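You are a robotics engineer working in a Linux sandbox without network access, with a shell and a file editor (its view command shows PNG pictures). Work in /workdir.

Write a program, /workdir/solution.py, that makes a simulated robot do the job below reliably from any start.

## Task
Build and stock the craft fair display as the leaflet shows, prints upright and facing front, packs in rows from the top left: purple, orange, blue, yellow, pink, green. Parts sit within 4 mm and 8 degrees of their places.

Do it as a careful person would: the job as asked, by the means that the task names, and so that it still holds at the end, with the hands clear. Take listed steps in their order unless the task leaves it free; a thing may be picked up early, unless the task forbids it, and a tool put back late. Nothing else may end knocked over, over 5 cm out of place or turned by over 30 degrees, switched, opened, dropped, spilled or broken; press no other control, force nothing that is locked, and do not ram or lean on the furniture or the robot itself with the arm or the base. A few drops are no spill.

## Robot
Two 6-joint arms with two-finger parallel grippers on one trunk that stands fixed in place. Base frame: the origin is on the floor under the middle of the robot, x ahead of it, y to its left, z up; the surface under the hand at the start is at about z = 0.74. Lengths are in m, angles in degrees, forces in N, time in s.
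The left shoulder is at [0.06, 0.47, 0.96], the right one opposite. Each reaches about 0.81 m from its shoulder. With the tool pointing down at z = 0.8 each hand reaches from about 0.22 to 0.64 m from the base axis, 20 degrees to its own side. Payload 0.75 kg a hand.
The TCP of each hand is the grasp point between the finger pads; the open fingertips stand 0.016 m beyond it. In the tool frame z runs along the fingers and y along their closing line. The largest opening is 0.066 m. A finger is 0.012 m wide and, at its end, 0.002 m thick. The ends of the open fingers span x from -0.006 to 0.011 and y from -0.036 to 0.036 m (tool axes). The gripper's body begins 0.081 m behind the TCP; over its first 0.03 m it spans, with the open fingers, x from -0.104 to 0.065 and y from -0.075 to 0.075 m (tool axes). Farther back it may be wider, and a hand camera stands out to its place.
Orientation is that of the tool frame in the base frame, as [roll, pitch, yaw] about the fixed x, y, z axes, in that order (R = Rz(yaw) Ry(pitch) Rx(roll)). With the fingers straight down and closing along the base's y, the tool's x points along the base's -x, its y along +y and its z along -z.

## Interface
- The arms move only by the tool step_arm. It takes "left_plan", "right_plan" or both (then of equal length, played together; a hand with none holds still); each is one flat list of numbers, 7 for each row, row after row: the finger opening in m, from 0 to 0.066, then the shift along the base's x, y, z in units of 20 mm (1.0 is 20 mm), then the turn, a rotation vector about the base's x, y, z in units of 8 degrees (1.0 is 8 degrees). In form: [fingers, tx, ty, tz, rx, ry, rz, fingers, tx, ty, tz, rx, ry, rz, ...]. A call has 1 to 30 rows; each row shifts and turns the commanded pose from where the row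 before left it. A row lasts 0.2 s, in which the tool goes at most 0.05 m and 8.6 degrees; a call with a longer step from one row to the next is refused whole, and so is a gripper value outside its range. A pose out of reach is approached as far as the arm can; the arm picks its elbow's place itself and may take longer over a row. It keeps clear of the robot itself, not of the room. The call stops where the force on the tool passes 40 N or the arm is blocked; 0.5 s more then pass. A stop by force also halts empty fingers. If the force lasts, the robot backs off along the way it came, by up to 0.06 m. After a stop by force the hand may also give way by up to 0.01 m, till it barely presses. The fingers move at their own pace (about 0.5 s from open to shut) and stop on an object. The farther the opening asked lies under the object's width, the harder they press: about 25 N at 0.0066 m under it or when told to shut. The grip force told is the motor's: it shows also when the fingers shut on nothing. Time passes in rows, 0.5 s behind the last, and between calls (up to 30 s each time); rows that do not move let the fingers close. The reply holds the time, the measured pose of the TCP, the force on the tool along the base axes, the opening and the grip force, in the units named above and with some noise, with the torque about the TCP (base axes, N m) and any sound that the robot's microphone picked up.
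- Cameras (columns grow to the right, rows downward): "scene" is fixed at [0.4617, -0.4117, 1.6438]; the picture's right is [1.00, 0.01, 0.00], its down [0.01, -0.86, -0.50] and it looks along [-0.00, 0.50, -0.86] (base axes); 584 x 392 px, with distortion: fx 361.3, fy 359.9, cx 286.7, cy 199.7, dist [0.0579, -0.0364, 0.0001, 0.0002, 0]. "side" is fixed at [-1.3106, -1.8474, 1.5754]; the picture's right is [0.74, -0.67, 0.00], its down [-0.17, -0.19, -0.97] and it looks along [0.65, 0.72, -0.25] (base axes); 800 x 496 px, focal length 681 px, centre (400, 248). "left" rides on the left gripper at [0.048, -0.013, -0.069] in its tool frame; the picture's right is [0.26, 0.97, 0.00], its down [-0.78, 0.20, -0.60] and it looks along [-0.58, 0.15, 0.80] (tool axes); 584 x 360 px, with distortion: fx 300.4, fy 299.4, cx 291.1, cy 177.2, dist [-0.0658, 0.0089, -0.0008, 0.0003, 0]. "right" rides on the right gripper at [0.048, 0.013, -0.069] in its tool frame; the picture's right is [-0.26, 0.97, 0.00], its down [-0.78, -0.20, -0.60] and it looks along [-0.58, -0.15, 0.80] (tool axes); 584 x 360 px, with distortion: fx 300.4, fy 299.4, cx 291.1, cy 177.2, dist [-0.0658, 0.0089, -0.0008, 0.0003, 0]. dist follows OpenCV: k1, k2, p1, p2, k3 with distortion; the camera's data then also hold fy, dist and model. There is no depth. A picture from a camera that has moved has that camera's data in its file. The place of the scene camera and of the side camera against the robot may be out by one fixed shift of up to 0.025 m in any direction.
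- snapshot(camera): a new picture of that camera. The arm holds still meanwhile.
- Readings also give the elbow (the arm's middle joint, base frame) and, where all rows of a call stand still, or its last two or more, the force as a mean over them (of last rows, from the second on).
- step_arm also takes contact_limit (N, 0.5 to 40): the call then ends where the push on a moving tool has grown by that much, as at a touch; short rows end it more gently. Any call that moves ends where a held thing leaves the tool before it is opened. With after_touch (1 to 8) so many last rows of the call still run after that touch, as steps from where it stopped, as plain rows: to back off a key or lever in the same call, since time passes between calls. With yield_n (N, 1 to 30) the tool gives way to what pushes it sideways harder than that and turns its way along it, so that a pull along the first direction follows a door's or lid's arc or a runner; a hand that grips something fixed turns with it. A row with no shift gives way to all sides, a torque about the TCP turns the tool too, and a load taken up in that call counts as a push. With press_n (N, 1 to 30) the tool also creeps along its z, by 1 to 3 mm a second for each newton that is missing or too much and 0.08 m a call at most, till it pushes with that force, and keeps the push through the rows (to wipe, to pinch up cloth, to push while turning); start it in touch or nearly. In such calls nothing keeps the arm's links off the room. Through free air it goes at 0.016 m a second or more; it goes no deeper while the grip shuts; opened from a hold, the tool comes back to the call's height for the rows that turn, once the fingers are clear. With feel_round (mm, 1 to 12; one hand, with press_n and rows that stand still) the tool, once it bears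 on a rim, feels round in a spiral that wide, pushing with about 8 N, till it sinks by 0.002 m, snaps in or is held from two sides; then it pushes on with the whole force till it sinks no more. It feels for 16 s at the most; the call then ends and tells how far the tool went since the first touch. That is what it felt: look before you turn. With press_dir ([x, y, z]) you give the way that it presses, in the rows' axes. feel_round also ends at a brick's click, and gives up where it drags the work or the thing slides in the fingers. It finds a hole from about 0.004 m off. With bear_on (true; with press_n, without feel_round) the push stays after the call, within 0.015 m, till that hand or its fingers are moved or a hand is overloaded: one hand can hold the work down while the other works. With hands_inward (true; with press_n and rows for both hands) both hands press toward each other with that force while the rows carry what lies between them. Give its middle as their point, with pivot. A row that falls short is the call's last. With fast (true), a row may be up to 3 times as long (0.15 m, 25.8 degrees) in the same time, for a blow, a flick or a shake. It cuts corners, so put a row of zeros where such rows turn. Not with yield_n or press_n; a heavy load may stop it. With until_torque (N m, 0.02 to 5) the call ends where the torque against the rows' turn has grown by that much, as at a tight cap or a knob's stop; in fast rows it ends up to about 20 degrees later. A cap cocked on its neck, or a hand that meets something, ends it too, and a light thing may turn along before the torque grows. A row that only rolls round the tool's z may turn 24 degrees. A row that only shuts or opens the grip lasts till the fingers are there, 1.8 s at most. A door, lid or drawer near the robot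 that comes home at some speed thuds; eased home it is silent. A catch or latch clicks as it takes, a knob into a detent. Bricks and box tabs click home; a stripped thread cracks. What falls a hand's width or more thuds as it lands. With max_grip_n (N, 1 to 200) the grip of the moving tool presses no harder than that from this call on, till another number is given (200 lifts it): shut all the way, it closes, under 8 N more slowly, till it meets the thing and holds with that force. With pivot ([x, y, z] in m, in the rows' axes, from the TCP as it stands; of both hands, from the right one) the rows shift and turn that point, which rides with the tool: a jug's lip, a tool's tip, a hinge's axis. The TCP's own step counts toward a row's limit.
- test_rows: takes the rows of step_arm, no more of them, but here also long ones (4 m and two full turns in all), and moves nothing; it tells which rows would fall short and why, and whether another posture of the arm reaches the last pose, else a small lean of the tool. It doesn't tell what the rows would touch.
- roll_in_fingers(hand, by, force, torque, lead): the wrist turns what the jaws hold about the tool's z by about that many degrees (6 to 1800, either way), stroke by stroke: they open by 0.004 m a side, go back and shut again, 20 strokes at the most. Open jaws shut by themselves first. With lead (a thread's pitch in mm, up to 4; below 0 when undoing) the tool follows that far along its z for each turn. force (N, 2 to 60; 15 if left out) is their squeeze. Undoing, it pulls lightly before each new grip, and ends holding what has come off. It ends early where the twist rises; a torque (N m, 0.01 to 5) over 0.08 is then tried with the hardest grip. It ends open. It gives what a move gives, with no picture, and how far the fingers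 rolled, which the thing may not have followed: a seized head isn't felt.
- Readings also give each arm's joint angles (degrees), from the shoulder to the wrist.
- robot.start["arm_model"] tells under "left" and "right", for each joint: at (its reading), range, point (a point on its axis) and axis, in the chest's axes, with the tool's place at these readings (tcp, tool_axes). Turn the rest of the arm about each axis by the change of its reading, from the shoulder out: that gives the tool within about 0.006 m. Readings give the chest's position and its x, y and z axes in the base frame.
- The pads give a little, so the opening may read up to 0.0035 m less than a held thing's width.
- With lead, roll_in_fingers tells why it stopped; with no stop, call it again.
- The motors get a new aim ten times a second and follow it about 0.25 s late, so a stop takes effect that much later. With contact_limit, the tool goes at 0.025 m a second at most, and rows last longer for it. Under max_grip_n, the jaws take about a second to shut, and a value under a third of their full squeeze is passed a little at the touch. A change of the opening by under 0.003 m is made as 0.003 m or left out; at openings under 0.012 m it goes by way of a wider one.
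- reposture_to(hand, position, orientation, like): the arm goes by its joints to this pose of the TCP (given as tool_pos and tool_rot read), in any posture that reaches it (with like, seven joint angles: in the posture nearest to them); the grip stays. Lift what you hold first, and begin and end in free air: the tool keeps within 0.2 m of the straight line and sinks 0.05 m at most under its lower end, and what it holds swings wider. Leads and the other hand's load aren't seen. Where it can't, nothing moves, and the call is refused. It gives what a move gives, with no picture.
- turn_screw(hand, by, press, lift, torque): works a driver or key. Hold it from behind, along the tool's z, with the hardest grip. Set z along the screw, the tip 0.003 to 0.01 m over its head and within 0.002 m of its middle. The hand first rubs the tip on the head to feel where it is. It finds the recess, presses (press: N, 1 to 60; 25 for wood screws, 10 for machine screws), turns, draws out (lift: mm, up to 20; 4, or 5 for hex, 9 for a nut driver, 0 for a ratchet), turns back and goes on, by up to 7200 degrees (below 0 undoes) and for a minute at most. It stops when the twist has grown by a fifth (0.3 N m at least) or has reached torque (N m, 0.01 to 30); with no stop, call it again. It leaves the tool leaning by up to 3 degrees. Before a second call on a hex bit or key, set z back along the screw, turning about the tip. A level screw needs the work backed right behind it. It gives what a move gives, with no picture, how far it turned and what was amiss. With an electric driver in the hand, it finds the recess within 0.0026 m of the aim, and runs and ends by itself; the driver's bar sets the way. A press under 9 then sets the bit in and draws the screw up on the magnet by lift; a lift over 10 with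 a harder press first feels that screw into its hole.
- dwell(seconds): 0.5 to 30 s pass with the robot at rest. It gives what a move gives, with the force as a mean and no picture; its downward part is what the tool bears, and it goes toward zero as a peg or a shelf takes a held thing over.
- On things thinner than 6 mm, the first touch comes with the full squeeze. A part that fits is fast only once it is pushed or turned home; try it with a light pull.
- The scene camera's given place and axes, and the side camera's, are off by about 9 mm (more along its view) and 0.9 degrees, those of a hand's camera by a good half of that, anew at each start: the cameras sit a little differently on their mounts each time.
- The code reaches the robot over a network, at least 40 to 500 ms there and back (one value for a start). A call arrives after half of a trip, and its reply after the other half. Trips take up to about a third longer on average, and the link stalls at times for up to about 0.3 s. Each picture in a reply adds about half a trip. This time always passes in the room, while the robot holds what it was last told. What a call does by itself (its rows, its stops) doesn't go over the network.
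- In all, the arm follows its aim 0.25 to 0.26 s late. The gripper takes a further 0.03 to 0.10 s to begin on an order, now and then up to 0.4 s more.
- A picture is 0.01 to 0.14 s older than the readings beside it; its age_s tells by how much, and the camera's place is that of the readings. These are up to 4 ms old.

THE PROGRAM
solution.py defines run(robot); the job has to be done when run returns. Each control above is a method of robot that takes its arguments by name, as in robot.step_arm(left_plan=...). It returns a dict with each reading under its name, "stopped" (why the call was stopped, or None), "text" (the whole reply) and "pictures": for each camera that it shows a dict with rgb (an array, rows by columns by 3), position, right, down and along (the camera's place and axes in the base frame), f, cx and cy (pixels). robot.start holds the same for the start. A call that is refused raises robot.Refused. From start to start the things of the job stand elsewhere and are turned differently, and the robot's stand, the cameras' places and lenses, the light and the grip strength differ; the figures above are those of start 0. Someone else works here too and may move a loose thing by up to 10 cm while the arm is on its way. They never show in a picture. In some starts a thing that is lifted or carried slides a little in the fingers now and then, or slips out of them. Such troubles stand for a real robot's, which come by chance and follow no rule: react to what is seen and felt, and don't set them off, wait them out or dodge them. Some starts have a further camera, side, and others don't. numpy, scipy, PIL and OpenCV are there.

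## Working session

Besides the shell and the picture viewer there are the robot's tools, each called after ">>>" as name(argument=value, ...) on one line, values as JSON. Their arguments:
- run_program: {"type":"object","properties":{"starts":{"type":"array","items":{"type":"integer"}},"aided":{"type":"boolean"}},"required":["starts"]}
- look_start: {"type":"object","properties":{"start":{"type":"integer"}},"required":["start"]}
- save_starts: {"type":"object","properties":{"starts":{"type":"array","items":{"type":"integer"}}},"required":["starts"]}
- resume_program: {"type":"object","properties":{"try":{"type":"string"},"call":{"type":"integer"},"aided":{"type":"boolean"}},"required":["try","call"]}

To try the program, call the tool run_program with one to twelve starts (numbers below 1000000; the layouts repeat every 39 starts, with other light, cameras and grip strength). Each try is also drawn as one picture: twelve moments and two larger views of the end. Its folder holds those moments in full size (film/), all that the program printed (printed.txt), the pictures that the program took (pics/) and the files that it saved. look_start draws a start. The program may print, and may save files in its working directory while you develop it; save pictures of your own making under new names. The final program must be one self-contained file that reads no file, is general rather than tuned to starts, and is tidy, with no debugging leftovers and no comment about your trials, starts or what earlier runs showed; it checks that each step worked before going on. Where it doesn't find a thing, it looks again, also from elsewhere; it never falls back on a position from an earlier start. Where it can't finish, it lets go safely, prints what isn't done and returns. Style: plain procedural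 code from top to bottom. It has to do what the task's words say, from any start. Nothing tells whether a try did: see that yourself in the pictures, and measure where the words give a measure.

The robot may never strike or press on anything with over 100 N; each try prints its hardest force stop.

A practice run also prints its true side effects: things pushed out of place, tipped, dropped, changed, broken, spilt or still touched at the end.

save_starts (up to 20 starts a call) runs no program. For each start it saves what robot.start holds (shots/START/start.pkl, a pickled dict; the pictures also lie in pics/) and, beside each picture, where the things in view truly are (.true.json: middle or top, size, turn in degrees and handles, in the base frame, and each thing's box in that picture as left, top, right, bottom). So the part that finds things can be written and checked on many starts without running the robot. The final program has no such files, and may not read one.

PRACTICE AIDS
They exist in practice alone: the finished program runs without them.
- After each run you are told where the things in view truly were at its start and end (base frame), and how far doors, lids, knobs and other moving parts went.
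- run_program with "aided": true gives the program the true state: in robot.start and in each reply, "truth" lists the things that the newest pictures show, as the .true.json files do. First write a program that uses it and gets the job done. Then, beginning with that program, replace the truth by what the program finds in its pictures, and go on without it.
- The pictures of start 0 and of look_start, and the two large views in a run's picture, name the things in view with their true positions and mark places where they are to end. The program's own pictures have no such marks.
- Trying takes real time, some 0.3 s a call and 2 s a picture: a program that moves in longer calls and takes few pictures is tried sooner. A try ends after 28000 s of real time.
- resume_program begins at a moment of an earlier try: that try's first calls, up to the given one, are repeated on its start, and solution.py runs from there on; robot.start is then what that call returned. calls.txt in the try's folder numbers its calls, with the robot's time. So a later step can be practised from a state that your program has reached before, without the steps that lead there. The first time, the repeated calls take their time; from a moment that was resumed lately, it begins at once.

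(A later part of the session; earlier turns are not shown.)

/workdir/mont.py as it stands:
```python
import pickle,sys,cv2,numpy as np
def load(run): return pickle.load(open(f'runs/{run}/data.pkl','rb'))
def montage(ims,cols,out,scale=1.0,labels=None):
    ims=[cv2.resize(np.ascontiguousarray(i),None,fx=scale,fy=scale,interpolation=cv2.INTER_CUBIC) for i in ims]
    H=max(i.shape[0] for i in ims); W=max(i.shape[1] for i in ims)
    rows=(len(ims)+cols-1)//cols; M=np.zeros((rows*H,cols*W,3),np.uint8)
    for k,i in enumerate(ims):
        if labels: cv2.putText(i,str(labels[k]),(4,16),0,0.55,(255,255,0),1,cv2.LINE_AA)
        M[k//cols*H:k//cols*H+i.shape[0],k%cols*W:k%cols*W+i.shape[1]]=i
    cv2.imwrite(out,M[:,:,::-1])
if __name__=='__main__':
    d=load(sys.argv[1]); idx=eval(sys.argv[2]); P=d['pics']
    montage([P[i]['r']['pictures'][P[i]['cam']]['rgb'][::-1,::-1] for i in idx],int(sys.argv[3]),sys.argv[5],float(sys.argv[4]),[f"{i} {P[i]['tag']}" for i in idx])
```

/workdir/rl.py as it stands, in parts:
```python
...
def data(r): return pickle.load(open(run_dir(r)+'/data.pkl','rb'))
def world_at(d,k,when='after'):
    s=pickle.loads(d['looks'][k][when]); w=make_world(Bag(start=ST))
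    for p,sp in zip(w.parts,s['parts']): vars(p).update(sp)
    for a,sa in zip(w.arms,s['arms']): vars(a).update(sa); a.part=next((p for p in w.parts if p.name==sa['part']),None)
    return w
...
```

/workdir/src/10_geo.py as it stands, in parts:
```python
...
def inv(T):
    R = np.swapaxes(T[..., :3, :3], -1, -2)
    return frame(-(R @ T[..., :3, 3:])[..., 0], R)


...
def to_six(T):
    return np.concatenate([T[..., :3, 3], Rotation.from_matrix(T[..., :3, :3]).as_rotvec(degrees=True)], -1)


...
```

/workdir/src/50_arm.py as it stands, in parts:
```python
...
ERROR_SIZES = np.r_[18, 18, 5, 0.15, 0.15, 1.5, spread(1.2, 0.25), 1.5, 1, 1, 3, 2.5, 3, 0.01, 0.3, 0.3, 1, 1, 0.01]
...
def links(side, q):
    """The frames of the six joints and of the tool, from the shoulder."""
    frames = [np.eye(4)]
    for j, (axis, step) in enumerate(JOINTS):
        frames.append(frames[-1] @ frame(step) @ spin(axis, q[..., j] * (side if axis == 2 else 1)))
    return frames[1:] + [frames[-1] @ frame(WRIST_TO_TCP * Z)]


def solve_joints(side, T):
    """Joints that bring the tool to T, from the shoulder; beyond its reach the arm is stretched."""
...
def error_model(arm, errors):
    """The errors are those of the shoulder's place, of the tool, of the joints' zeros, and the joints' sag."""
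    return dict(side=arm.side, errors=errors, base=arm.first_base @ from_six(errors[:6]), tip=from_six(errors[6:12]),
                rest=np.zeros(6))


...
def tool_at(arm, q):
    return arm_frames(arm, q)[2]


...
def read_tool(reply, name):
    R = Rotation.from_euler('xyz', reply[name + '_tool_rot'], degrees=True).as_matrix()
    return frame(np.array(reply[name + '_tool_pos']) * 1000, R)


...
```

View /workdir/v/m.png

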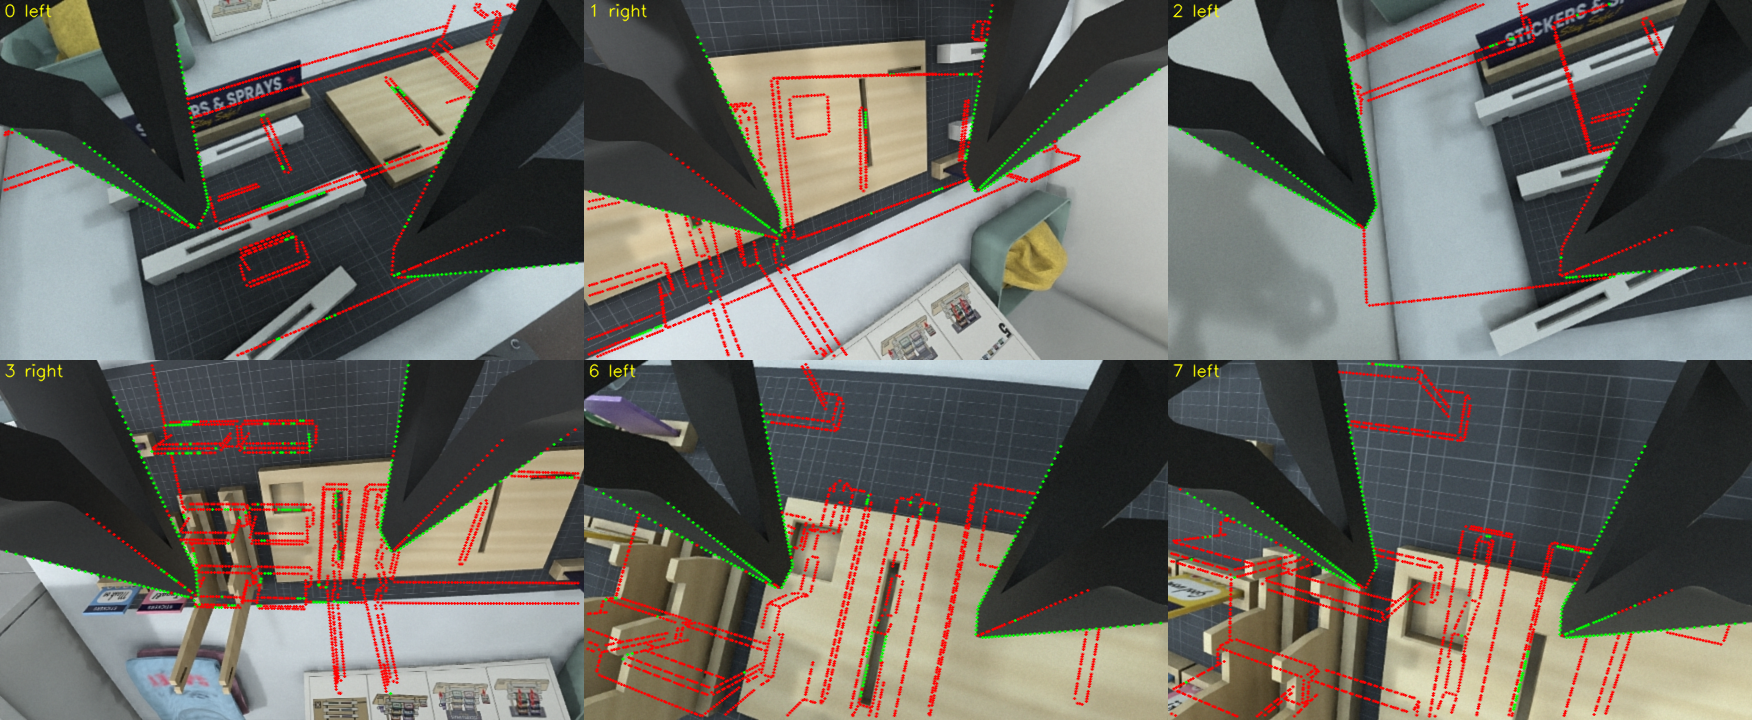

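```bash
cd /workdir; ls runs/013_start5/pics | head -20; python - <<'E'
from mont import montage,load
import glob
fs=[sorted(glob.glob(f'runs/013_start{s}/pics/*scene*.png'))[-1] for s in (5,0,1,2,3,8)]
print(fs)
montage([load(f) for f in fs],3,'v/m.png',1,fs)
E
```

```text
000_left.json
000_left.png
000_right.json
000_right.png
000_scene.json
000_scene.png
000_side.json
000_side.png
002_left.json
002_left.png
003_right.json
003_right.png
006_left.json
006_left.png
007_right.json
007_right.png
008_scene.json
008_scene.png
011_left.json
011_left.png
['runs/013_start5/pics/008_scene.png', 'runs/013_start0/pics/008_scene.png', 'runs/013_start1/pics/008_scene.png', 'runs/013_start2/pics/008_scene.png', 'runs/013_start3/pics/008_scene.png', 'runs/013_start8/pics/008_scene.png']Traceback (most recent call last):
  File "<stdin>", line 5, in <module>
  File "/workdir/mont.py", line 2, in load
    def load(run): return pickle.load(open(f'runs/{run}/data.pkl','rb'))
                                      ~~~~^^^^^^^^^^^^^^^^^^^^^^^^^^^^^
FileNotFoundError: [Errno 2] No such file or directory: 'runs/runs/013_start5/pics/008_scene.png/data.pkl'
```

View /workdir/v/m.png

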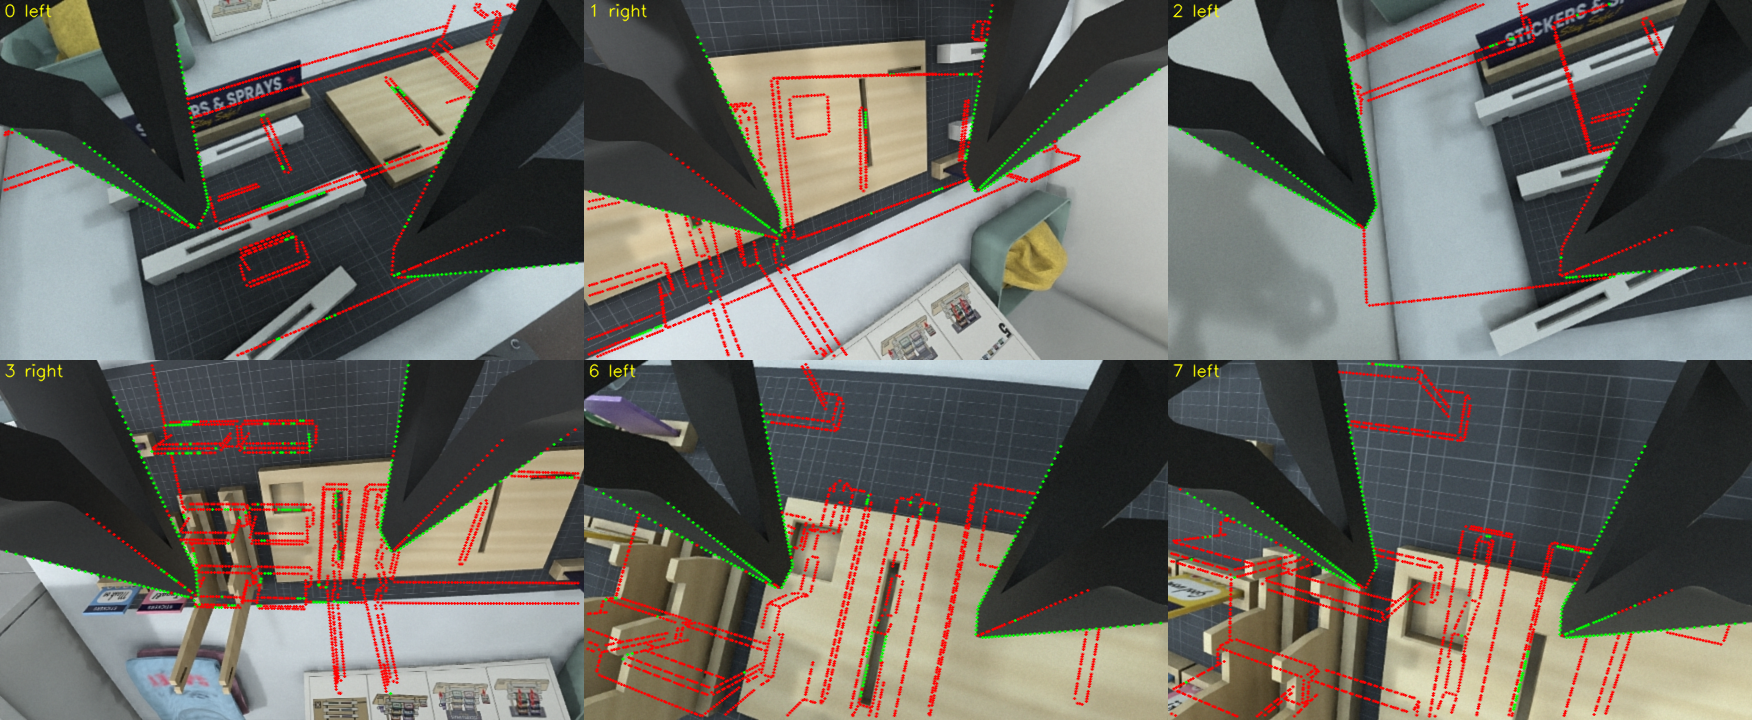

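```bash
cd /workdir; cat mont.py; python - <<'E'
from mont import montage
import glob,cv2
fs=[f'runs/013_start{s}/pics/008_scene.png' for s in (5,0,1,2,3,8)]
montage([cv2.imread(f)[...,::-1] for f in fs],3,'v/m2.png',1,fs)
E
```

```text
import pickle,sys,cv2,numpy as np
def load(run): return pickle.load(open(f'runs/{run}/data.pkl','rb'))
def montage(ims,cols,out,scale=1.0,labels=None):
    ims=[cv2.resize(np.ascontiguousarray(i),None,fx=scale,fy=scale,interpolation=cv2.INTER_CUBIC) for i in ims]
    H=max(i.shape[0] for i in ims); W=max(i.shape[1] for i in ims)
    rows=(len(ims)+cols-1)//cols; M=np.zeros((rows*H,cols*W,3),np.uint8)
    for k,i in enumerate(ims):
        if labels: cv2.putText(i,str(labels[k]),(4,16),0,0.55,(255,255,0),1,cv2.LINE_AA)
        M[k//cols*H:k//cols*H+i.shape[0],k%cols*W:k%cols*W+i.shape[1]]=i
    cv2.imwrite(out,M[:,:,::-1])
if __name__=='__main__':
    d=load(sys.argv[1]); idx=eval(sys.argv[2]); P=d['pics']
    montage([P[i]['r']['pictures'][P[i]['cam']]['rgb'][::-1,::-1] for i in idx],int(sys.argv[3]),sys.argv[5],float(sys.argv[4]),[f"{i} {P[i]['tag']}" for i in idx])
```

View /workdir/v/m2.png

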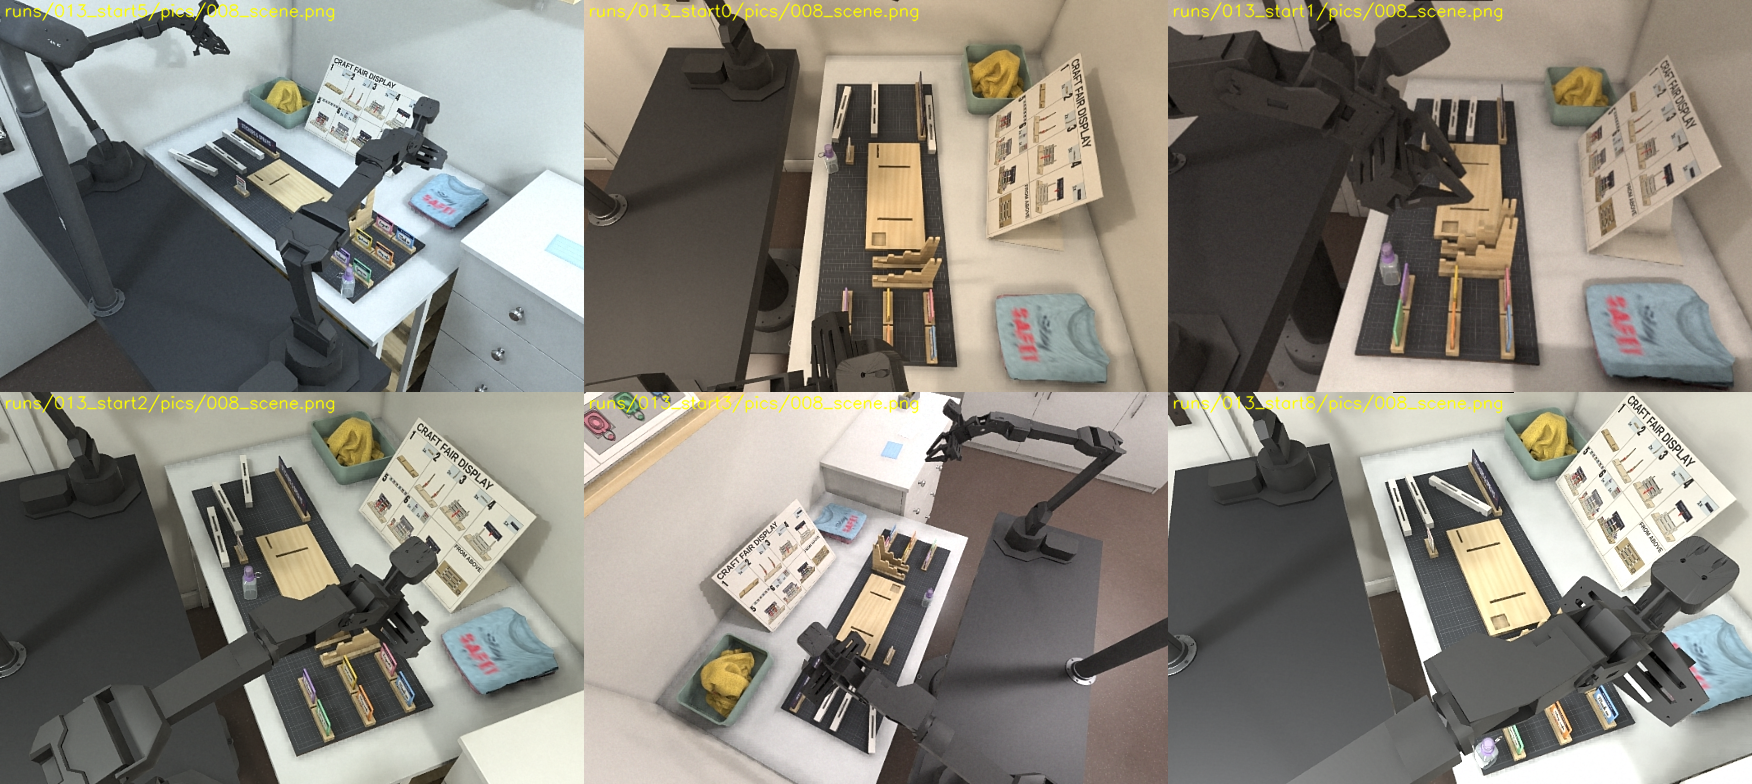

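```bash
cd /workdir; for s in 0 1 2 3 8; do grep "look#[0-5] " runs/013_start$s/log.txt | awk '{printf "%s  ", $6}'; echo; grep "errors" runs/013_start$s/log.txt | cut -c1-260; done; grep -v "play n" runs/013_start0/log.txt | cut -c1-180 | awk '$1>38 && $1<125' | grep -v "side . placed"; cat shots/0/pics/*scene*.true.json | python -c "
import json,sys
d=json.load(sys.stdin)
for t in (d if isinstance(d,list) else d.get('things',d)): print({k:v for k,v in t.items() if k not in ('box',)})" | cut -c1-200
```

```text
0.93/416  0.92/506  0.95/244  0.90/740  0.97/278  0.93/553  
 497.2 left errors [-0.62 -0.06  0.51  0.01 -0.12  0.02  0.05 -0.15 -0.56  1.44  1.3  -2.69 -0.    0.01 -0.04 -0.01  0.1   0.  ] mount [ 0.7  -2.7  -0.87 -0.23 -0.26 -0.26] board [491.48 101.12 751.19   0.12  -0.33  -0.56]
 497.2 right errors [ 0.16  0.78  0.56  0.11 -0.02 -0.02 -1.02  0.18 -0.25  4.34 -0.47 -2.65  0.   -0.01  0.19  0.07 -0.28  0.  ] mount [-0.09 -2.46 13.74  0.29 -0.51  0.36] board [492.77 112.02 744.38  -0.33   0.05   0.4 ]
0.85/382  0.97/490  0.98/245  0.88/653  0.97/288  0.93/601  
 288.1 left errors [-0.61  0.07  0.42  0.01  0.   -0.02  0.08 -0.29  0.04 -1.13  0.83  2.84 -0.    0.   -0.05  0.14  0.37  0.  ] mount [-2.51  0.94 -0.43 -0.28 -0.39 -0.7 ] board [494.66  58.43 751.11  -0.09  -0.2    0.24]
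 288.1 right errors [ 0.01  0.81 -0.06  0.15 -0.13 -0.02 -0.17  0.   -0.18  1.51 -0.72 -2.85  0.   -0.11  0.02 -0.09 -0.12  0.  ] mount [-1.22 -2.47 -1.95  0.39 -0.05  0.13] board [495.44  59.72 749.14  -0.08  -0.04   0.33]
0.95/375  0.94/444  0.79/392  0.83/663  0.92/352  0.87/498  
 222.0 left errors [-0.97 -0.26  0.22 -0.17 -0.06 -0.03 -0.46  0.13 -0.31  1.23 -1.26  3.75  0.   -0.14 -0.01  0.01  0.15  0.  ] mount [-3.12 -1.1  -0.68  0.11  0.14  0.48] board [502.49  55.89 748.51   0.12  -0.19   0.11]
 222.0 right errors [ 0.29 -0.16 -0.72  0.08 -0.15 -0.01 -0.01  0.07  0.32  1.9  -0.6  -0.94  0.   -0.    0.01 -0.64 -0.63  0.  ] mount [-0.72  0.16 -5.43  0.08 -0.23  0.06] board [488.74  62.54 747.75   0.26   0.42   0.58]
0.94/426  0.91/523  0.93/230  0.88/690  0.97/272  0.89/586  
 319.3 left errors [-0.83 -0.02  0.29 -0.15 -0.12  0.01 -0.15  0.09 -0.01  0.48 -0.58 -1.57  0.   -0.02  0.06 -0.28 -0.02  0.  ] mount [ 0.42  0.97 -6.64  0.03 -0.07  0.04] board [496.84  55.8  747.29   0.08   0.04  -0.01]
 319.3 right errors [-0.07  0.38  0.37  0.07 -0.05 -0.   -0.36  0.21 -0.15  2.57 -2.87 -0.16  0.   -0.22  0.34  0.24 -0.    0.  ] mount [ 0.21  1.61 -2.01  0.27 -0.39  0.18] board [500.02  62.46 746.63  -0.05  -0.02   0.5 ]
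0.97/458  0.90/497  0.96/339  0.87/711  0.91/377  0.85/528  
 502.2 left errors [-0.8   0.27  0.55 -0.1  -0.08 -0.    0.02  0.03 -0.37  0.83  2.72  0.39 -0.    0.09 -0.08  0.58 -0.01  0.  ] mount [ 0.46  0.24  0.36 -0.05 -0.   -0.06] board [486.1   53.52 748.13   0.22   0.04  -0.23]
 502.2 right errors [ 0.13 -0.27 -0.3  -0.02 -0.06  0.    0.18 -0.1  -0.04 -2.1  -1.03  0.44 -0.   -0.01 -0.04 -0.26 -0.17  0.  ] mount [ 1.05  5.41 -2.9  -0.09  0.12  0.22] board [503.06  51.24 750.5    0.08  -0.04  -0.43]
  45.0 PUT_IN left w6 p[10  0 67] a[ 0.  0. -1.] c[-1.  0. -0.] real 75
  49.3   look#8 n34 0.2s known 0.98/496 r [-0.6 -1.3 -0.1 -0.1 -0.1 -0. ] l [ 0.8 -0.7  0.3  0.   0.1  0.1]
  49.3        side 1 held 0.93/256 at [-4.5 88.3 28.9  0.6  0.8  0.1] moved [-1.3 -0.6 -0.5  0.1  0.2 -0.1] sd [0.2 0.1 0.3 0.1 0.2 0.1] slip [ 0.4 -0.1  0.7 -0.1  0.2 -0. ]
  55.8   look#9 n41 0.1s known 0.98/458 r [-1.  -1.6 -0.2 -0.  -0.2  0. ] l [ 0.   0.2  0.2  0.  -0.  -0. ]
  55.8        side 1 held 0.88/168 at [ 0.5 84.8  2.9  0.1  0.1  0. ] moved [-0.2  0.3 -0.2  0.1  0.1  0.2] sd [0.3 0.1 0.4 0.2 0.3 0.1] slip [ 0.4 -0.1  0.8 -0.3  0.4 -0.2]
  59.7   look#10 n45 0.2s known 0.96/556 r [-0.9 -1.1 -0.  -0.1 -0.1  0.1] l [-0.4  0.3 -0.1  0.1 -0.   0. ]
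  59.7 DO_JOB right side real 102
  59.7 PICK_UP side 2 right cost 5.2 w6 p[10  0 66] a[ 0.71  0.   -0.71] c[0.71 0.   0.71] real 102
  63.6   look#11 n47 0.1s known 0.92/634 r [-1.4 -1.2 -0.1  0.  -0.1  0.1]
  63.6        side 2 stored 0.83/86 at [  15.2 -253.1    2.9   -0.1   -0.1    0. ] moved [ 0.2 -0.1 -0.1 -0.1 -0.1  0. ] sd [0.3 0.2 0.3 0.2 0.4 0.1]
  71.2 PUT_IN right w6 p[10  0 67] a[ 0.71  0.   -0.71] c[0.71 0.   0.71] real 119
  75.9   look#12 n55 0.2s known 0.91/838 l [-0.7 -0.4 -0.1  0.1 -0.1 -0. ] r [-0.9 -0.7 -0.4  0.  -0.1  0.1]
  75.9        side 2 held 0.86/216 at [ -2.6 -86.3  32.3  -0.7   0.7  -0.2] moved [-0.4  0.2 -0.1 -0.4  0.2 -0.3] sd [0.1 0.  0.2 0.1 0.2 0.1] slip [-0.2  0.1  0.9 -0.5 -0.2 -0.1]
  85.3   look#13 n62 0.2s known 0.89/754 l [-0.4 -0.   0.2  0.1  0.  -0. ] r [-0.8 -0.7 -0.2  0.1 -0.1  0. ]
  85.3        side 2 held 0.80/204 at [ -1.1 -80.1  13.9   0.9   0.2   0.3] moved [-1.3  0.9 -0.5  0.3  0.5  0.2] sd [0.1 0.1 0.2 0.1 0.2 0.1] slip [-0.3  0.1  1.1 -0.3 -0.6 -0.1]
  87.0   look#14 n65 0.2s known 0.88/823 l [-0.6 -0.1 -0.1  0.1 -0.1 -0. ] r [-0.6 -1.1 -0.5  0.1 -0.1 -0. ]
  87.0        side 2 held 0.86/218 at [ -1.7 -79.1  32.5   1.3   0.1   0.2] moved [-1.   1.3  0.2  0.1  0.1  0. ] sd [0.1 0.  0.2 0.1 0.2 0.1] slip [-0.1  0.1  0.9 -0.3 -0.6  0. ]
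  95.3   look#15 n72 0.2s known 0.90/762 l [-0.4  0.   0.1  0.   0.   0. ] r [-1.  -0.7 -0.2  0.1 -0.1  0. ]
  95.3        side 2 held 0.83/196 at [  2.7 -85.1  11.8  -1.6  -0.2   0.2] moved [-2.  -1.4 -0.4 -1.8  0.9 -0.1] sd [0.1 0.1 0.2 0.1 0.2 0.1] slip [-0.2  0.1  0.9 -1.7 -1.5 -1.2]
  97.0   look#16 n75 0.2s known 0.91/824 l [-0.2  0.3  0.3  0.  -0.  -0. ] r [-0.9 -1.  -0.4  0.1 -0.1 -0. ]
  97.0        side 2 held 0.88/215 at [  0.3 -79.1  34.1   0.1  -0.3   0.7] moved [-1.1  2.5 -0.3  1.3  0.1  0.2] sd [0.1 0.  0.2 0.1 0.2 0.1] slip [-0.2  0.1  0.8 -0.8 -1.5 -0.4]
 106.8   look#17 n82 0.2s known 0.89/746 l [-0.3  0.2  0.   0.1  0.  -0. ] r [-0.6 -0.9 -0.2  0.2 -0.1 -0. ]
 106.8        side 2 held 0.81/199 at [  1.5 -82.3  13.7   0.3   0.2   0.3] moved [-1.3  1.4 -0.2  0.5  0.6  0.2] sd [0.1 0.1 0.2 0.1 0.2 0.1] slip [-0.2  0.1  0.8 -0.5 -2.  -0.2]
 108.5   look#18 n85 0.2s known 0.90/828 l [-0.2  0.2 -0.2  0.1  0.  -0. ] r [-0.6 -1.2 -0.5  0.1 -0.1  0. ]
 108.5        side 2 held 0.88/212 at [  2.4 -82.9  30.4  -0.2   0.3   0.3] moved [-0.9  1.4 -0.1  0.2  0.1  0. ] sd [0.1 0.  0.2 0.1 0.2 0.1] slip [-0.1  0.1  0.8 -0.4 -1.9 -0.1]
 117.9   look#19 n92 0.2s known 0.88/751 l [-0.1  0.1 -0.2  0.1  0.   0.1] r [-0.8 -0.8 -0.2  0.1 -0.2 -0. ]
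 117.9        side 2 held 0.85/199 at [  0.6 -80.3  13.5   1.3   0.    0.3] moved [-1.3  1.1 -0.6  0.3  0.6  0.2] sd [0.1 0.1 0.2 0.1 0.2 0.1] slip [-0.2  0.1  0.9 -0.3 -2.3  0.1]
 119.6 SETBACK in put_in the side 2 does not go in
 119.6 SETBACK in do_job the side 2 does not go in
 119.6 DO_JOB right side real 229
 119.6 PUT_IN right w6 p[ 9  0 67] a[ 0.73  0.   -0.68] c[0.68 0.   0.73] real 229
 121.8   look#20 n96 0.2s known 0.88/785 l [-0.4  0.2  0.1  0.1 -0.1  0. ] r [-0.9 -0.8 -0.5  0.  -0.1 -0. ]
 121.8        side 2 held 0.85/235 at [ -2.8 -82.1  32.5   0.5   0.3   0.1] moved [-1.3  1.  -0.1  0.2  0.2  0.1] sd [0.1 0.  0.2 0.1 0.1 0.1] slip [-0.1  0.1  0.6 -0.  -2.3  0.2]
{'name': 'stepped side', 'centre': [0.511, -0.099, 0.831], 'size': [0.006, 0.141, 0.161], 'yaw': -90.0, 'tilt': 0, 'foot_top_z': [0.751, 0.912]}
{'name': 'stepped side', 'centre': [0.511, -0.147, 0.831], 'size': [0.006, 0.141, 0.161], 'yaw': -90.0, 'tilt': 0, 'foot_top_z': [0.751, 0.912]}
{'name': 'slotted shelf', 'centre': [0.332, 0.396, 0.759], 'size': [0.22, 0.02, 0.022], 'yaw': -97.0, 'tilt': 0, 'foot_top_z': [0.748, 0.77]}
{'name': 'slotted shelf', 'centre': [0.435, 0.418, 0.759], 'size': [0.22, 0.02, 0.022], 'yaw': -90.0, 'tilt': 0, 'foot_top_z': [0.748, 0.77]}
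{'name': 'slotted shelf', 'centre': [0.607, 0.356, 0.759], 'size': [0.22, 0.02, 0.022], 'yaw': 90.0, 'tilt': 0, 'foot_top_z': [0.748, 0.77]}
{'name': 'navy sign', 'centre': [0.58, 0.416, 0.782], 'size': [0.22, 0.004, 0.064], 'yaw': -90.0, 'tilt': 0, 'foot_top_z': [0.75, 0.814]}
{'name': 'pink sticker pack', 'centre': [0.57, -0.209, 0.781], 'size': [0.06, 0.004, 0.062], 'yaw': -90.0, 'tilt': 0, 'foot_top_z': [0.75, 0.812]}
{'name': 'green sticker pack', 'centre': [0.38, -0.287, 0.781], 'size': [0.06, 0.004, 0.062], 'yaw': -90.0, 'tilt': 0, 'foot_top_z': [0.75, 0.812]}
{'name': 'blue sticker pack', 'centre': [0.57, -0.287, 0.781], 'size': [0.06, 0.004, 0.062], 'yaw': -90.0, 'tilt': 0, 'foot_top_z': [0.75, 0.812]}
{'name': 'yellow sticker pack', 'centre': [0.475, -0.209, 0.781], 'size': [0.06, 0.004, 0.062], 'yaw': -90.0, 'tilt': 0, 'foot_top_z': [0.75, 0.812]}
{'name': 'purple sticker pack', 'centre': [0.38, -0.209, 0.781], 'size': [0.06, 0.004, 0.062], 'yaw': -90.0, 'tilt': 0, 'foot_top_z': [0.75, 0.812]}
{'name': 'orange sticker pack', 'centre': [0.475, -0.287, 0.781], 'size': [0.06, 0.004, 0.062], 'yaw': -90.0, 'tilt': 0, 'foot_top_z': [0.75, 0.812]}
{'name': 'price tag', 'centre': [0.365, 0.236, 0.78], 'size': [0.045, 0.003, 0.06], 'yaw': -90.0, 'tilt': 0, 'foot_top_z': [0.75, 0.81]}
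{'name': 'purple tester spray', 'centre': [0.307, 0.189, 0.799], 'size': [0.049, 0.034, 0.102], 'yaw': -157.0, 'tilt': 0, 'foot_top_z': [0.748, 0.85]}
{'name': 'display base', 'centre': [0.495, 0.106, 0.755], 'size': [0.34, 0.152, 0.014], 'yaw': -90.0, 'tilt': 0, 'foot_top_z': [0.748, 0.762]}
{'name': 'display board', 'centre': [0.465, 0.106, 0.752], 'size': [0.87, 0.32, 0.024], 'yaw': -90.0, 'tilt': 0, 'foot_top_z': [0.74, 0.764]}
```

```bash
cd /workdir; awk '$1>71 && $1<109' runs/013_start0/log.txt | grep "play n" | cut -c1-150; cat f2.py | head -60
```

```text
  71.2     play n52 r 5 at [  15.2 -253.7  109.2] miss [-0.9 -1.  -0.4] dq [-0.18 -0.28  0.4   0.45 -0.52 -0.58] w 5.3 F [ 0.4 -0.1 -5.3]
  75.9     play n53 l 18 at [-103.    51.4  120.3] miss [ 1.5 -1.5  0.2] dq [-0.01  0.33 -0.58  0.04  0.32  0.21] w 66.1 F [ 0.9 -0.2  3.7]
  75.9     play n53 r 9 at [ -0.4 -86.2 103.1] miss [-1.6 -1.1  0.3] dq [ 0.   -0.32  0.32  0.54  0.28 -0.48] w 5.3 F [-5.7 -8.   0.4]
  77.6     play n56 r 2 at [  0.3 -85.3  92.8] miss [-0.1 -0.3 -2.7] dq [-0.01  0.45 -0.5   0.28  0.36 -0.34] w 5.3 F [1.5 2.5 1.2]
  78.7     play n57 r 2 at [ -0.  -84.9  87.9] miss [-0.4  0.1 -0.5] dq [-0.   -0.17  0.41 -0.03 -0.35 -0.08] w 5.3 F [0.5 2.2 1.5]
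  80.1     play n58 r 3 at [  0.8 -84.2  84.6] miss [0.4 0.7 5.2] dq [ 0.03 -0.58  0.3  -0.24 -0.16  0.22] w 5.3 F [ -6.9 -10.8   4.4]
  82.7     play n59 r 9 at [  0.7 -83.8  84.4] miss [0.2 1.1 6. ] dq [ 0.1  -0.74  0.62 -0.67 -0.41  0.81] w 5.3 F [ 4.5  8.2 -1.7]
  85.3     play n60 r 9 at [  0.1 -81.9  84.8] miss [-0.3  3.1  6.4] dq [ 0.17 -0.34 -0.41  0.02  0.07  0.06] w 5.3 F [ 5.3  9.7 -3.4]
  87.0     play n63 r 3 at [ -0.5 -81.7 102.8] miss [ 0.1 -0.5  0.2] dq [-0.01 -0.26  0.57 -0.33 -0.35  0.59] w 5.3 F [ 5.1  9.2 -5.2]
  88.8     play n66 r 3 at [ -0.7 -86.2  92.9] miss [-1.  -1.2 -2.4] dq [0.   0.04 0.22 0.22 0.16 0.05] w 5.3 F [-3.7 -7.7  1.3]
  90.0     play n67 r 2 at [ -0.3 -85.2  87.8] miss [-0.7 -0.2 -0.5] dq [ 0.04  0.12 -0.26  0.29  0.36 -0.46] w 5.3 F [-3.7 -6.2  2.7]
  91.3     play n68 r 3 at [  1.7 -84.5  82.7] miss [1.3 0.5 3.4] dq [-0.08 -0.31  0.11 -0.2  -0.26 -0.33] w 5.3 F [-0.5 -0.2  3. ]
  93.9     play n69 r 9 at [  2.4 -85.2  81.6] miss [ 2.  -0.3  3.3] dq [-0.19 -0.39  0.23 -0.08 -0.37 -0.11] w 5.3 F [ 7.2 13.8 -5.3]
  95.3     play n70 r 3 at [  3.6 -83.9  82.6] miss [ 3.3  1.1 11.3] dq [-0.06 -0.82 -0.04 -0.81 -0.03 -0.24] w 5.3 F [-4.5 -7.   7. ]
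  97.0     play n73 r 3 at [  1.2 -80.2 104.6] miss [-1.6  3.   2.4] dq [ 0.26 -0.13 -0.09 -0.13 -0.18  0.21] w 5.3 F [ 0.6  1.5 -5. ]
  98.9     play n76 r 3 at [  0.2 -84.3  98.6] miss [-0.2  0.7  3.5] dq [ 0.08 -0.45  0.41 -0.43 -0.25  0.62] w 5.3 F [ 4.9  7.2 -3.5]
 100.3     play n77 r 3 at [ -0.2 -84.2  87.5] miss [-0.6  0.8 -0.6] dq [ 0.05  0.06 -0.04  0.11 -0.1   0.3 ] w 5.3 F [-4.2 -6.1  2.2]
 101.6     play n78 r 3 at [  0.4 -84.   84.1] miss [0.  1.1 4.9] dq [ 0.1  -0.21 -0.45  0.09  0.48 -0.91] w 5.3 F [-6.  -8.8  7.5]
 104.2     play n79 r 9 at [  2.4 -83.5  84. ] miss [2.  1.6 5.9] dq [ 0.01  0.06 -1.04 -0.09  0.56 -0.76] w 5.3 F [ 6.  13.  -1.6]
 106.8     play n80 r 9 at [  2.7 -83.4  84. ] miss [2.3 1.6 5.9] dq [-0.02  0.2  -1.38  0.13  0.77 -1.03] w 5.3 F [ 6.5 12.1 -2.7]
 108.5     play n83 r 3 at [  3.9 -83.8 100.5] miss [ 1.8 -1.3 -1.6] dq [-0.14  0.45 -0.59 -0.01  0.39 -0.63] w 5.3 F [ 1.   2.1 -3.9]
exec(open('f1.py').read().split("if __name__")[0])
for r in sys.argv[1:]:
  for name,(a,T0,rows) in stops(r).items():
    fix=frame(R=T0[:3,:3].T@np.diag([-1,1,-1.]))
    rows=[s for s in rows if not s.full and s.F[2]<6.3]
    for k,s in enumerate(rows):
        if np.abs(solve_joints(a.side,inv(a.shoulder)@s.path[-1]@fix)-s.q).max()>8: rows=rows[:k]; break
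    Q=np.array([s.q for s in rows]); H=[]
    for s in rows:
        qc=solve_joints(a.side,inv(a.shoulder)@s.path@fix); mv=s.q-s.before
        last=qc[-1]-qc[max(len(qc)-4,0)] if len(qc)>4 else mv
        H.append(np.where(np.abs(mv)>.5,np.sign(np.where(np.abs(last)>.7,last,0)),0))
    H=np.array(H); L=leverage(a.side,Q); P=np.array([s.path[-1] for s in rows])
    def res(p,raw=False):
        e=solve_joints(a.side,inv(a.shoulder)@frame(p[:3])@P@fix@from_six([0,0,0,*p[3:6]]))-Q
        rr=(e-H*(p[6:12]+p[18:24]*np.abs(L))-p[12:18]*L)*(H!=0)
        return rr if raw else np.r_[rr.ravel()/.15,p[12:]/1.,p[3:6]/.5]
    s=least_squares(res,np.zeros(24),loss='soft_l1'); rr=res(s.x,True)
    print(r,name,len(rows),'fix',to_six(fix)[3:],'off',s.x[:6],'\n slack',s.x[6:12],'+',s.x[18:],'\n sag',s.x[12:18],'rms',np.sqrt((rr**2).sum(0)/(H!=0).sum(0)))
```

```bash
cd /workdir; cat > d2.py <<'E'
exec(open('rl.py').read())
for r in sys.argv[1:]:
    d=data(r); w=world_at(d,0)
    out={'left':[],'right':[]}; last=None; k=0
    pics={p[0]:p for p in d['pics']}
    for n,(name,kw,rep,t) in enumerate(d['calls'],1):
        if name=='step_arm': last=rep; moved=kw
        elif n in pics:
            a=w.arms[pics[n][1]=='right']; T=read_tool(last,a.name)
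            Tp=a.shoulder@links(a.side,pics[n][4])[-1]
            out[a.name].append(np.r_[to_six(inv(T)@Tp),a.name+'_plan' in moved])
    for a in w.arms:
        v=np.array(out[a.name]); print(r,a.name,'moved',v[v[:,6]>0,:6].mean(0),v[v[:,6]>0,:6].std(0),'still',v[v[:,6]==0,:6].mean(0),v[v[:,6]==0,:6].std(0), to_six(a.stated_mount))
E
OMP_NUM_THREADS=1 python d2.py 013_start0 013_start1 013_start3 013_start8; python - <<'E'
import pickle
s=pickle.load(open('/workdir/shots/0/start.pkl','rb'))
print(s['arm_model']['right']['tcp'],s['arm_model']['right']['tool_axes'],s['right_tool_pos'],s['right_tool_rot'],{k:v for k,v in s['pictures']['right'].items() if k!='rgb'})
E
```

```text
013_start0 left moved [-0.09  0.22  0.03 -0.   -0.06 -0.01] [0.31 0.21 0.22 0.06 0.05 0.03] still [-0.28  0.1  -0.01  0.07 -0.01 -0.02] [0.17 0.12 0.19 0.03 0.04 0.03] [ 47.83 -12.85 -69.57 -31.13 -23.95  72.48]
013_start0 right moved [-0.51 -0.77 -0.04 -0.01 -0.09 -0.  ] [0.33 0.44 0.48 0.05 0.06 0.05] still [-0.3  -0.83  0.33 -0.01 -0.09 -0.01] [0.38 0.53 0.33 0.04 0.02 0.03] [ 48.27  13.15 -69.63 -25.62 -33.32 100.86]
013_start1 left moved [ 0.09  0.2  -0.15 -0.04 -0.06 -0.02] [0.23 0.21 0.28 0.06 0.04 0.04] still [ 0.07 -0.16 -0.07  0.02 -0.07 -0.07] [0.11 0.01 0.07 0.01 0.02 0.03] [ 47.78 -12.8  -69.49 -31.1  -23.91  72.44]
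013_start1 right moved [-0.37 -0.41  0.15 -0.01 -0.08  0.01] [0.31 0.58 0.27 0.04 0.07 0.04] still [-0.39 -0.06  0.44 -0.06 -0.06  0.02] [0.28 0.32 0.2  0.03 0.05 0.04] [ 48.08  13.23 -69.7  -25.59 -33.31 100.81]
013_start3 left moved [ 0.26 -0.15 -0.19  0.09 -0.05  0.02] [0.34 0.2  0.31 0.07 0.06 0.04] still [ 0.1  -0.15 -0.03  0.05  0.03  0.  ] [0.04 0.   0.03 0.   0.02 0.02] [ 47.63 -12.64 -69.45 -31.23 -23.93  72.44]
013_start3 right moved [-0.52 -0.33 -0.04  0.06 -0.    0.03] [0.35 0.47 0.34 0.07 0.04 0.05] still [-0.37  0.11  0.15 -0.   -0.04 -0.  ] [0.34 0.2  0.31 0.05 0.04 0.04] [ 48.36  13.   -69.68 -25.73 -33.31 100.81]
013_start8 left moved [ 0.18 -0.2   0.15  0.07 -0.09  0.04] [0.17 0.21 0.25 0.06 0.07 0.06] still [ 0.04 -0.15  0.1   0.02  0.02 -0.01] [0.01 0.06 0.01 0.   0.02 0.  ] [ 47.59 -12.63 -69.63 -31.2  -23.87  72.46]
013_start8 right moved [-0.37  0.35 -0.24  0.08 -0.03  0.05] [0.22 0.26 0.16 0.06 0.07 0.04] still [-0.42  0.21 -0.4   0.09  0.    0.05] [0.23 0.26 0.16 0.08 0.05 0.03] [ 48.25  12.21 -69.57 -25.7  -33.26 100.82]
[0.3328, -0.1161, 0.0576] [[-1.0, -0.0041, 0.009], [-0.0043, 0.9999, -0.0122], [-0.009, -0.0122, -0.9999]] [0.3328, -0.1159, 1.0177] [-179.3, -0.5, -179.8] {'position': array([ 0.2851, -0.1023,  1.0875]), 'right': array([ 0.2528,  0.9675, -0.0141]), 'down': array([ 0.7824, -0.1958,  0.5911]), 'along': array([ 0.5691, -0.1605, -0.8064]), 'f': 300.4, 'cx': 291.1, 'cy': 177.2, 'fy': 299.4, 'dist': array([-0.0658,  0.0089, -0.0008,  0.0003,  0.    ]), 'model': 'radial', 'age_s': 0.04}
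```

```bash
cd /workdir; cat > d3.py <<'E'
exec(open('rl.py').read())
for r in sys.argv[1:]:
    d=data(r); pics={p[0]:p for p in d['pics']}; lastrep={}; last=None
    for n,(name,kw,rep,t) in enumerate(d['calls'],1):
        if name=='step_arm': last=rep
        lastrep[n]=last
    F={'left':[],'right':[]}
    for k,L in enumerate(d['looks']):
        if 'held' in [p['state'] for p in pickle.loads(L['after'])['parts'] if p['name'] in L['parts']]: pass
        s=pickle.loads(L['after']); b=pickle.loads(L['before'])
        for i in L['pics']:
            n,name,_,_,q,_=d['pics'][i]; a=Bag(**s['arms'][name=='right'])
            if len(a.fixes)==len(b['arms'][name=='right']['fixes']): continue
            qr=solve_joints(a.side,inv(a.shoulder)@read_tool(lastrep[n],name)); qj=np.array(lastrep[n][name+'_joint angles'])
            F[name].append((a.fixes[-1],qr,qj,a))
    for name,fs in F.items():
        arm=fs[-1][3]; q,back,shift,weight=map(np.array,zip(*[f[0] for f in fs])); qr=np.array([f[1] for f in fs])
        res=[]
        for Q in (q,qr,(q+qr)/2):
            def misfit(e,raw=False):
                m=to_six(back@tool_at(Bag(**error_model(arm,e)),Q))+shift
                if raw: return m
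                miss=np.einsum('kij,kj->ki',weight,m); return np.r_[miss.ravel(),e/ERROR_SIZES]
            s=least_squares(misfit,arm.errors,x_scale=ERROR_SIZES,loss='soft_l1')
            res.append('%.0f %s'%(s.cost,np.median(np.abs(misfit(s.x,True)),0)*1.5))
        print(r,name,len(q),*res,sep=' | ')
E
OMP_NUM_THREADS=1 python d3.py 013_start0 013_start1 013_start3 013_start8
python - <<'E'
import pickle,numpy as np
d=pickle.load(open('/workdir/runs/013_start0/data.pkl','rb'))
for n,(name,kw,rep,t) in enumerate(d['calls'][52:75],53):
    if name=='step_arm': print(n,list(kw),rep['left_tool_pos'],rep['left_tool_rot'],rep['left_joint angles'])
E
```

```text
013_start0 | left | 46 | 46 [0.25 0.24 0.32 0.05 0.05 0.05] | 52 [0.22 0.25 0.2  0.06 0.07 0.07] | 45 [0.2  0.3  0.18 0.05 0.06 0.06]
013_start0 | right | 50 | 68 [0.3  0.46 0.43 0.06 0.03 0.13] | 75 [0.25 0.36 0.45 0.06 0.04 0.14] | 67 [0.29 0.41 0.45 0.06 0.04 0.13]
013_start1 | left | 26 | 17 [0.26 0.36 0.26 0.06 0.05 0.08] | 26 [0.3  0.36 0.38 0.1  0.08 0.08] | 19 [0.3  0.31 0.25 0.09 0.06 0.08]
013_start1 | right | 27 | 20 [0.31 0.22 0.43 0.03 0.04 0.03] | 26 [0.45 0.14 0.31 0.04 0.06 0.04] | 21 [0.38 0.17 0.39 0.03 0.05 0.03]
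013_start3 | left | 30 | 14 [0.27 0.17 0.22 0.03 0.09 0.04] | 27 [0.36 0.27 0.27 0.07 0.08 0.04] | 16 [0.3  0.2  0.23 0.03 0.09 0.04]
013_start3 | right | 35 | 30 [0.28 0.23 0.44 0.04 0.06 0.04] | 36 [0.34 0.25 0.46 0.05 0.07 0.05] | 30 [0.28 0.25 0.43 0.04 0.06 0.04]
013_start8 | left | 40 | 46 [0.23 0.32 0.29 0.08 0.1  0.06] | 50 [0.24 0.3  0.42 0.08 0.1  0.08] | 44 [0.27 0.31 0.31 0.08 0.1  0.06]
013_start8 | right | 57 | 99 [0.36 0.45 0.2  0.07 0.06 0.09] | 104 [0.27 0.56 0.28 0.06 0.06 0.1 ] | 98 [0.33 0.54 0.2  0.07 0.05 0.1 ]
53 ['left_plan', 'right_plan'] [0.3905, 0.1563, 0.8683] [175.9, 19.5, 114.3] [41.7, 16.9, 0.0, 108.5, 7.0, 35.3, -28.3]
56 ['right_plan'] [0.3903, 0.1564, 0.8679] [175.9, 19.5, 114.3] [41.8, 16.9, 0.0, 108.5, 7.0, 35.3, -28.3]
57 ['right_plan'] [0.3899, 0.1565, 0.8676] [176.0, 19.5, 114.3] [41.8, 16.9, 0.0, 108.5, 7.0, 35.3, -28.3]
58 ['right_plan'] [0.3898, 0.1566, 0.8673] [176.0, 19.4, 114.3] [41.8, 17.0, 0.0, 108.6, 7.0, 35.3, -28.3]
59 ['right_plan'] [0.3899, 0.1569, 0.8672] [176.0, 19.4, 114.3] [41.8, 17.0, 0.0, 108.6, 7.0, 35.3, -28.3]
60 ['right_plan'] [0.3897, 0.157, 0.8668] [176.0, 19.4, 114.3] [41.8, 17.0, 0.0, 108.6, 7.0, 35.2, -28.3]
63 ['right_plan'] [0.3897, 0.1571, 0.8661] [176.0, 19.3, 114.3] [41.8, 17.0, 0.0, 108.7, 7.0, 35.2, -28.3]
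66 ['right_plan'] [0.3896, 0.1572, 0.8659] [176.0, 19.3, 114.4] [41.8, 17.0, 0.0, 108.7, 7.0, 35.2, -28.3]
67 ['right_plan'] [0.3895, 0.1572, 0.8658] [176.1, 19.3, 114.4] [41.8, 17.1, 0.0, 108.7, 7.0, 35.2, -28.3]
68 ['right_plan'] [0.3895, 0.1573, 0.8656] [176.0, 19.3, 114.3] [41.8, 17.1, 0.0, 108.7, 7.0, 35.2, -28.4]
69 ['right_plan'] [0.3892, 0.1572, 0.8657] [176.1, 19.3, 114.3] [41.8, 17.1, 0.0, 108.7, 7.0, 35.2, -28.4]
70 ['right_plan'] [0.3892, 0.1572, 0.8655] [176.1, 19.3, 114.3] [41.8, 17.1, 0.0, 108.7, 7.0, 35.2, -28.4]
73 ['right_plan'] [0.3891, 0.1573, 0.8654] [176.1, 19.2, 114.3] [41.8, 17.1, 0.0, 108.8, 7.0, 35.2, -28.4]
```

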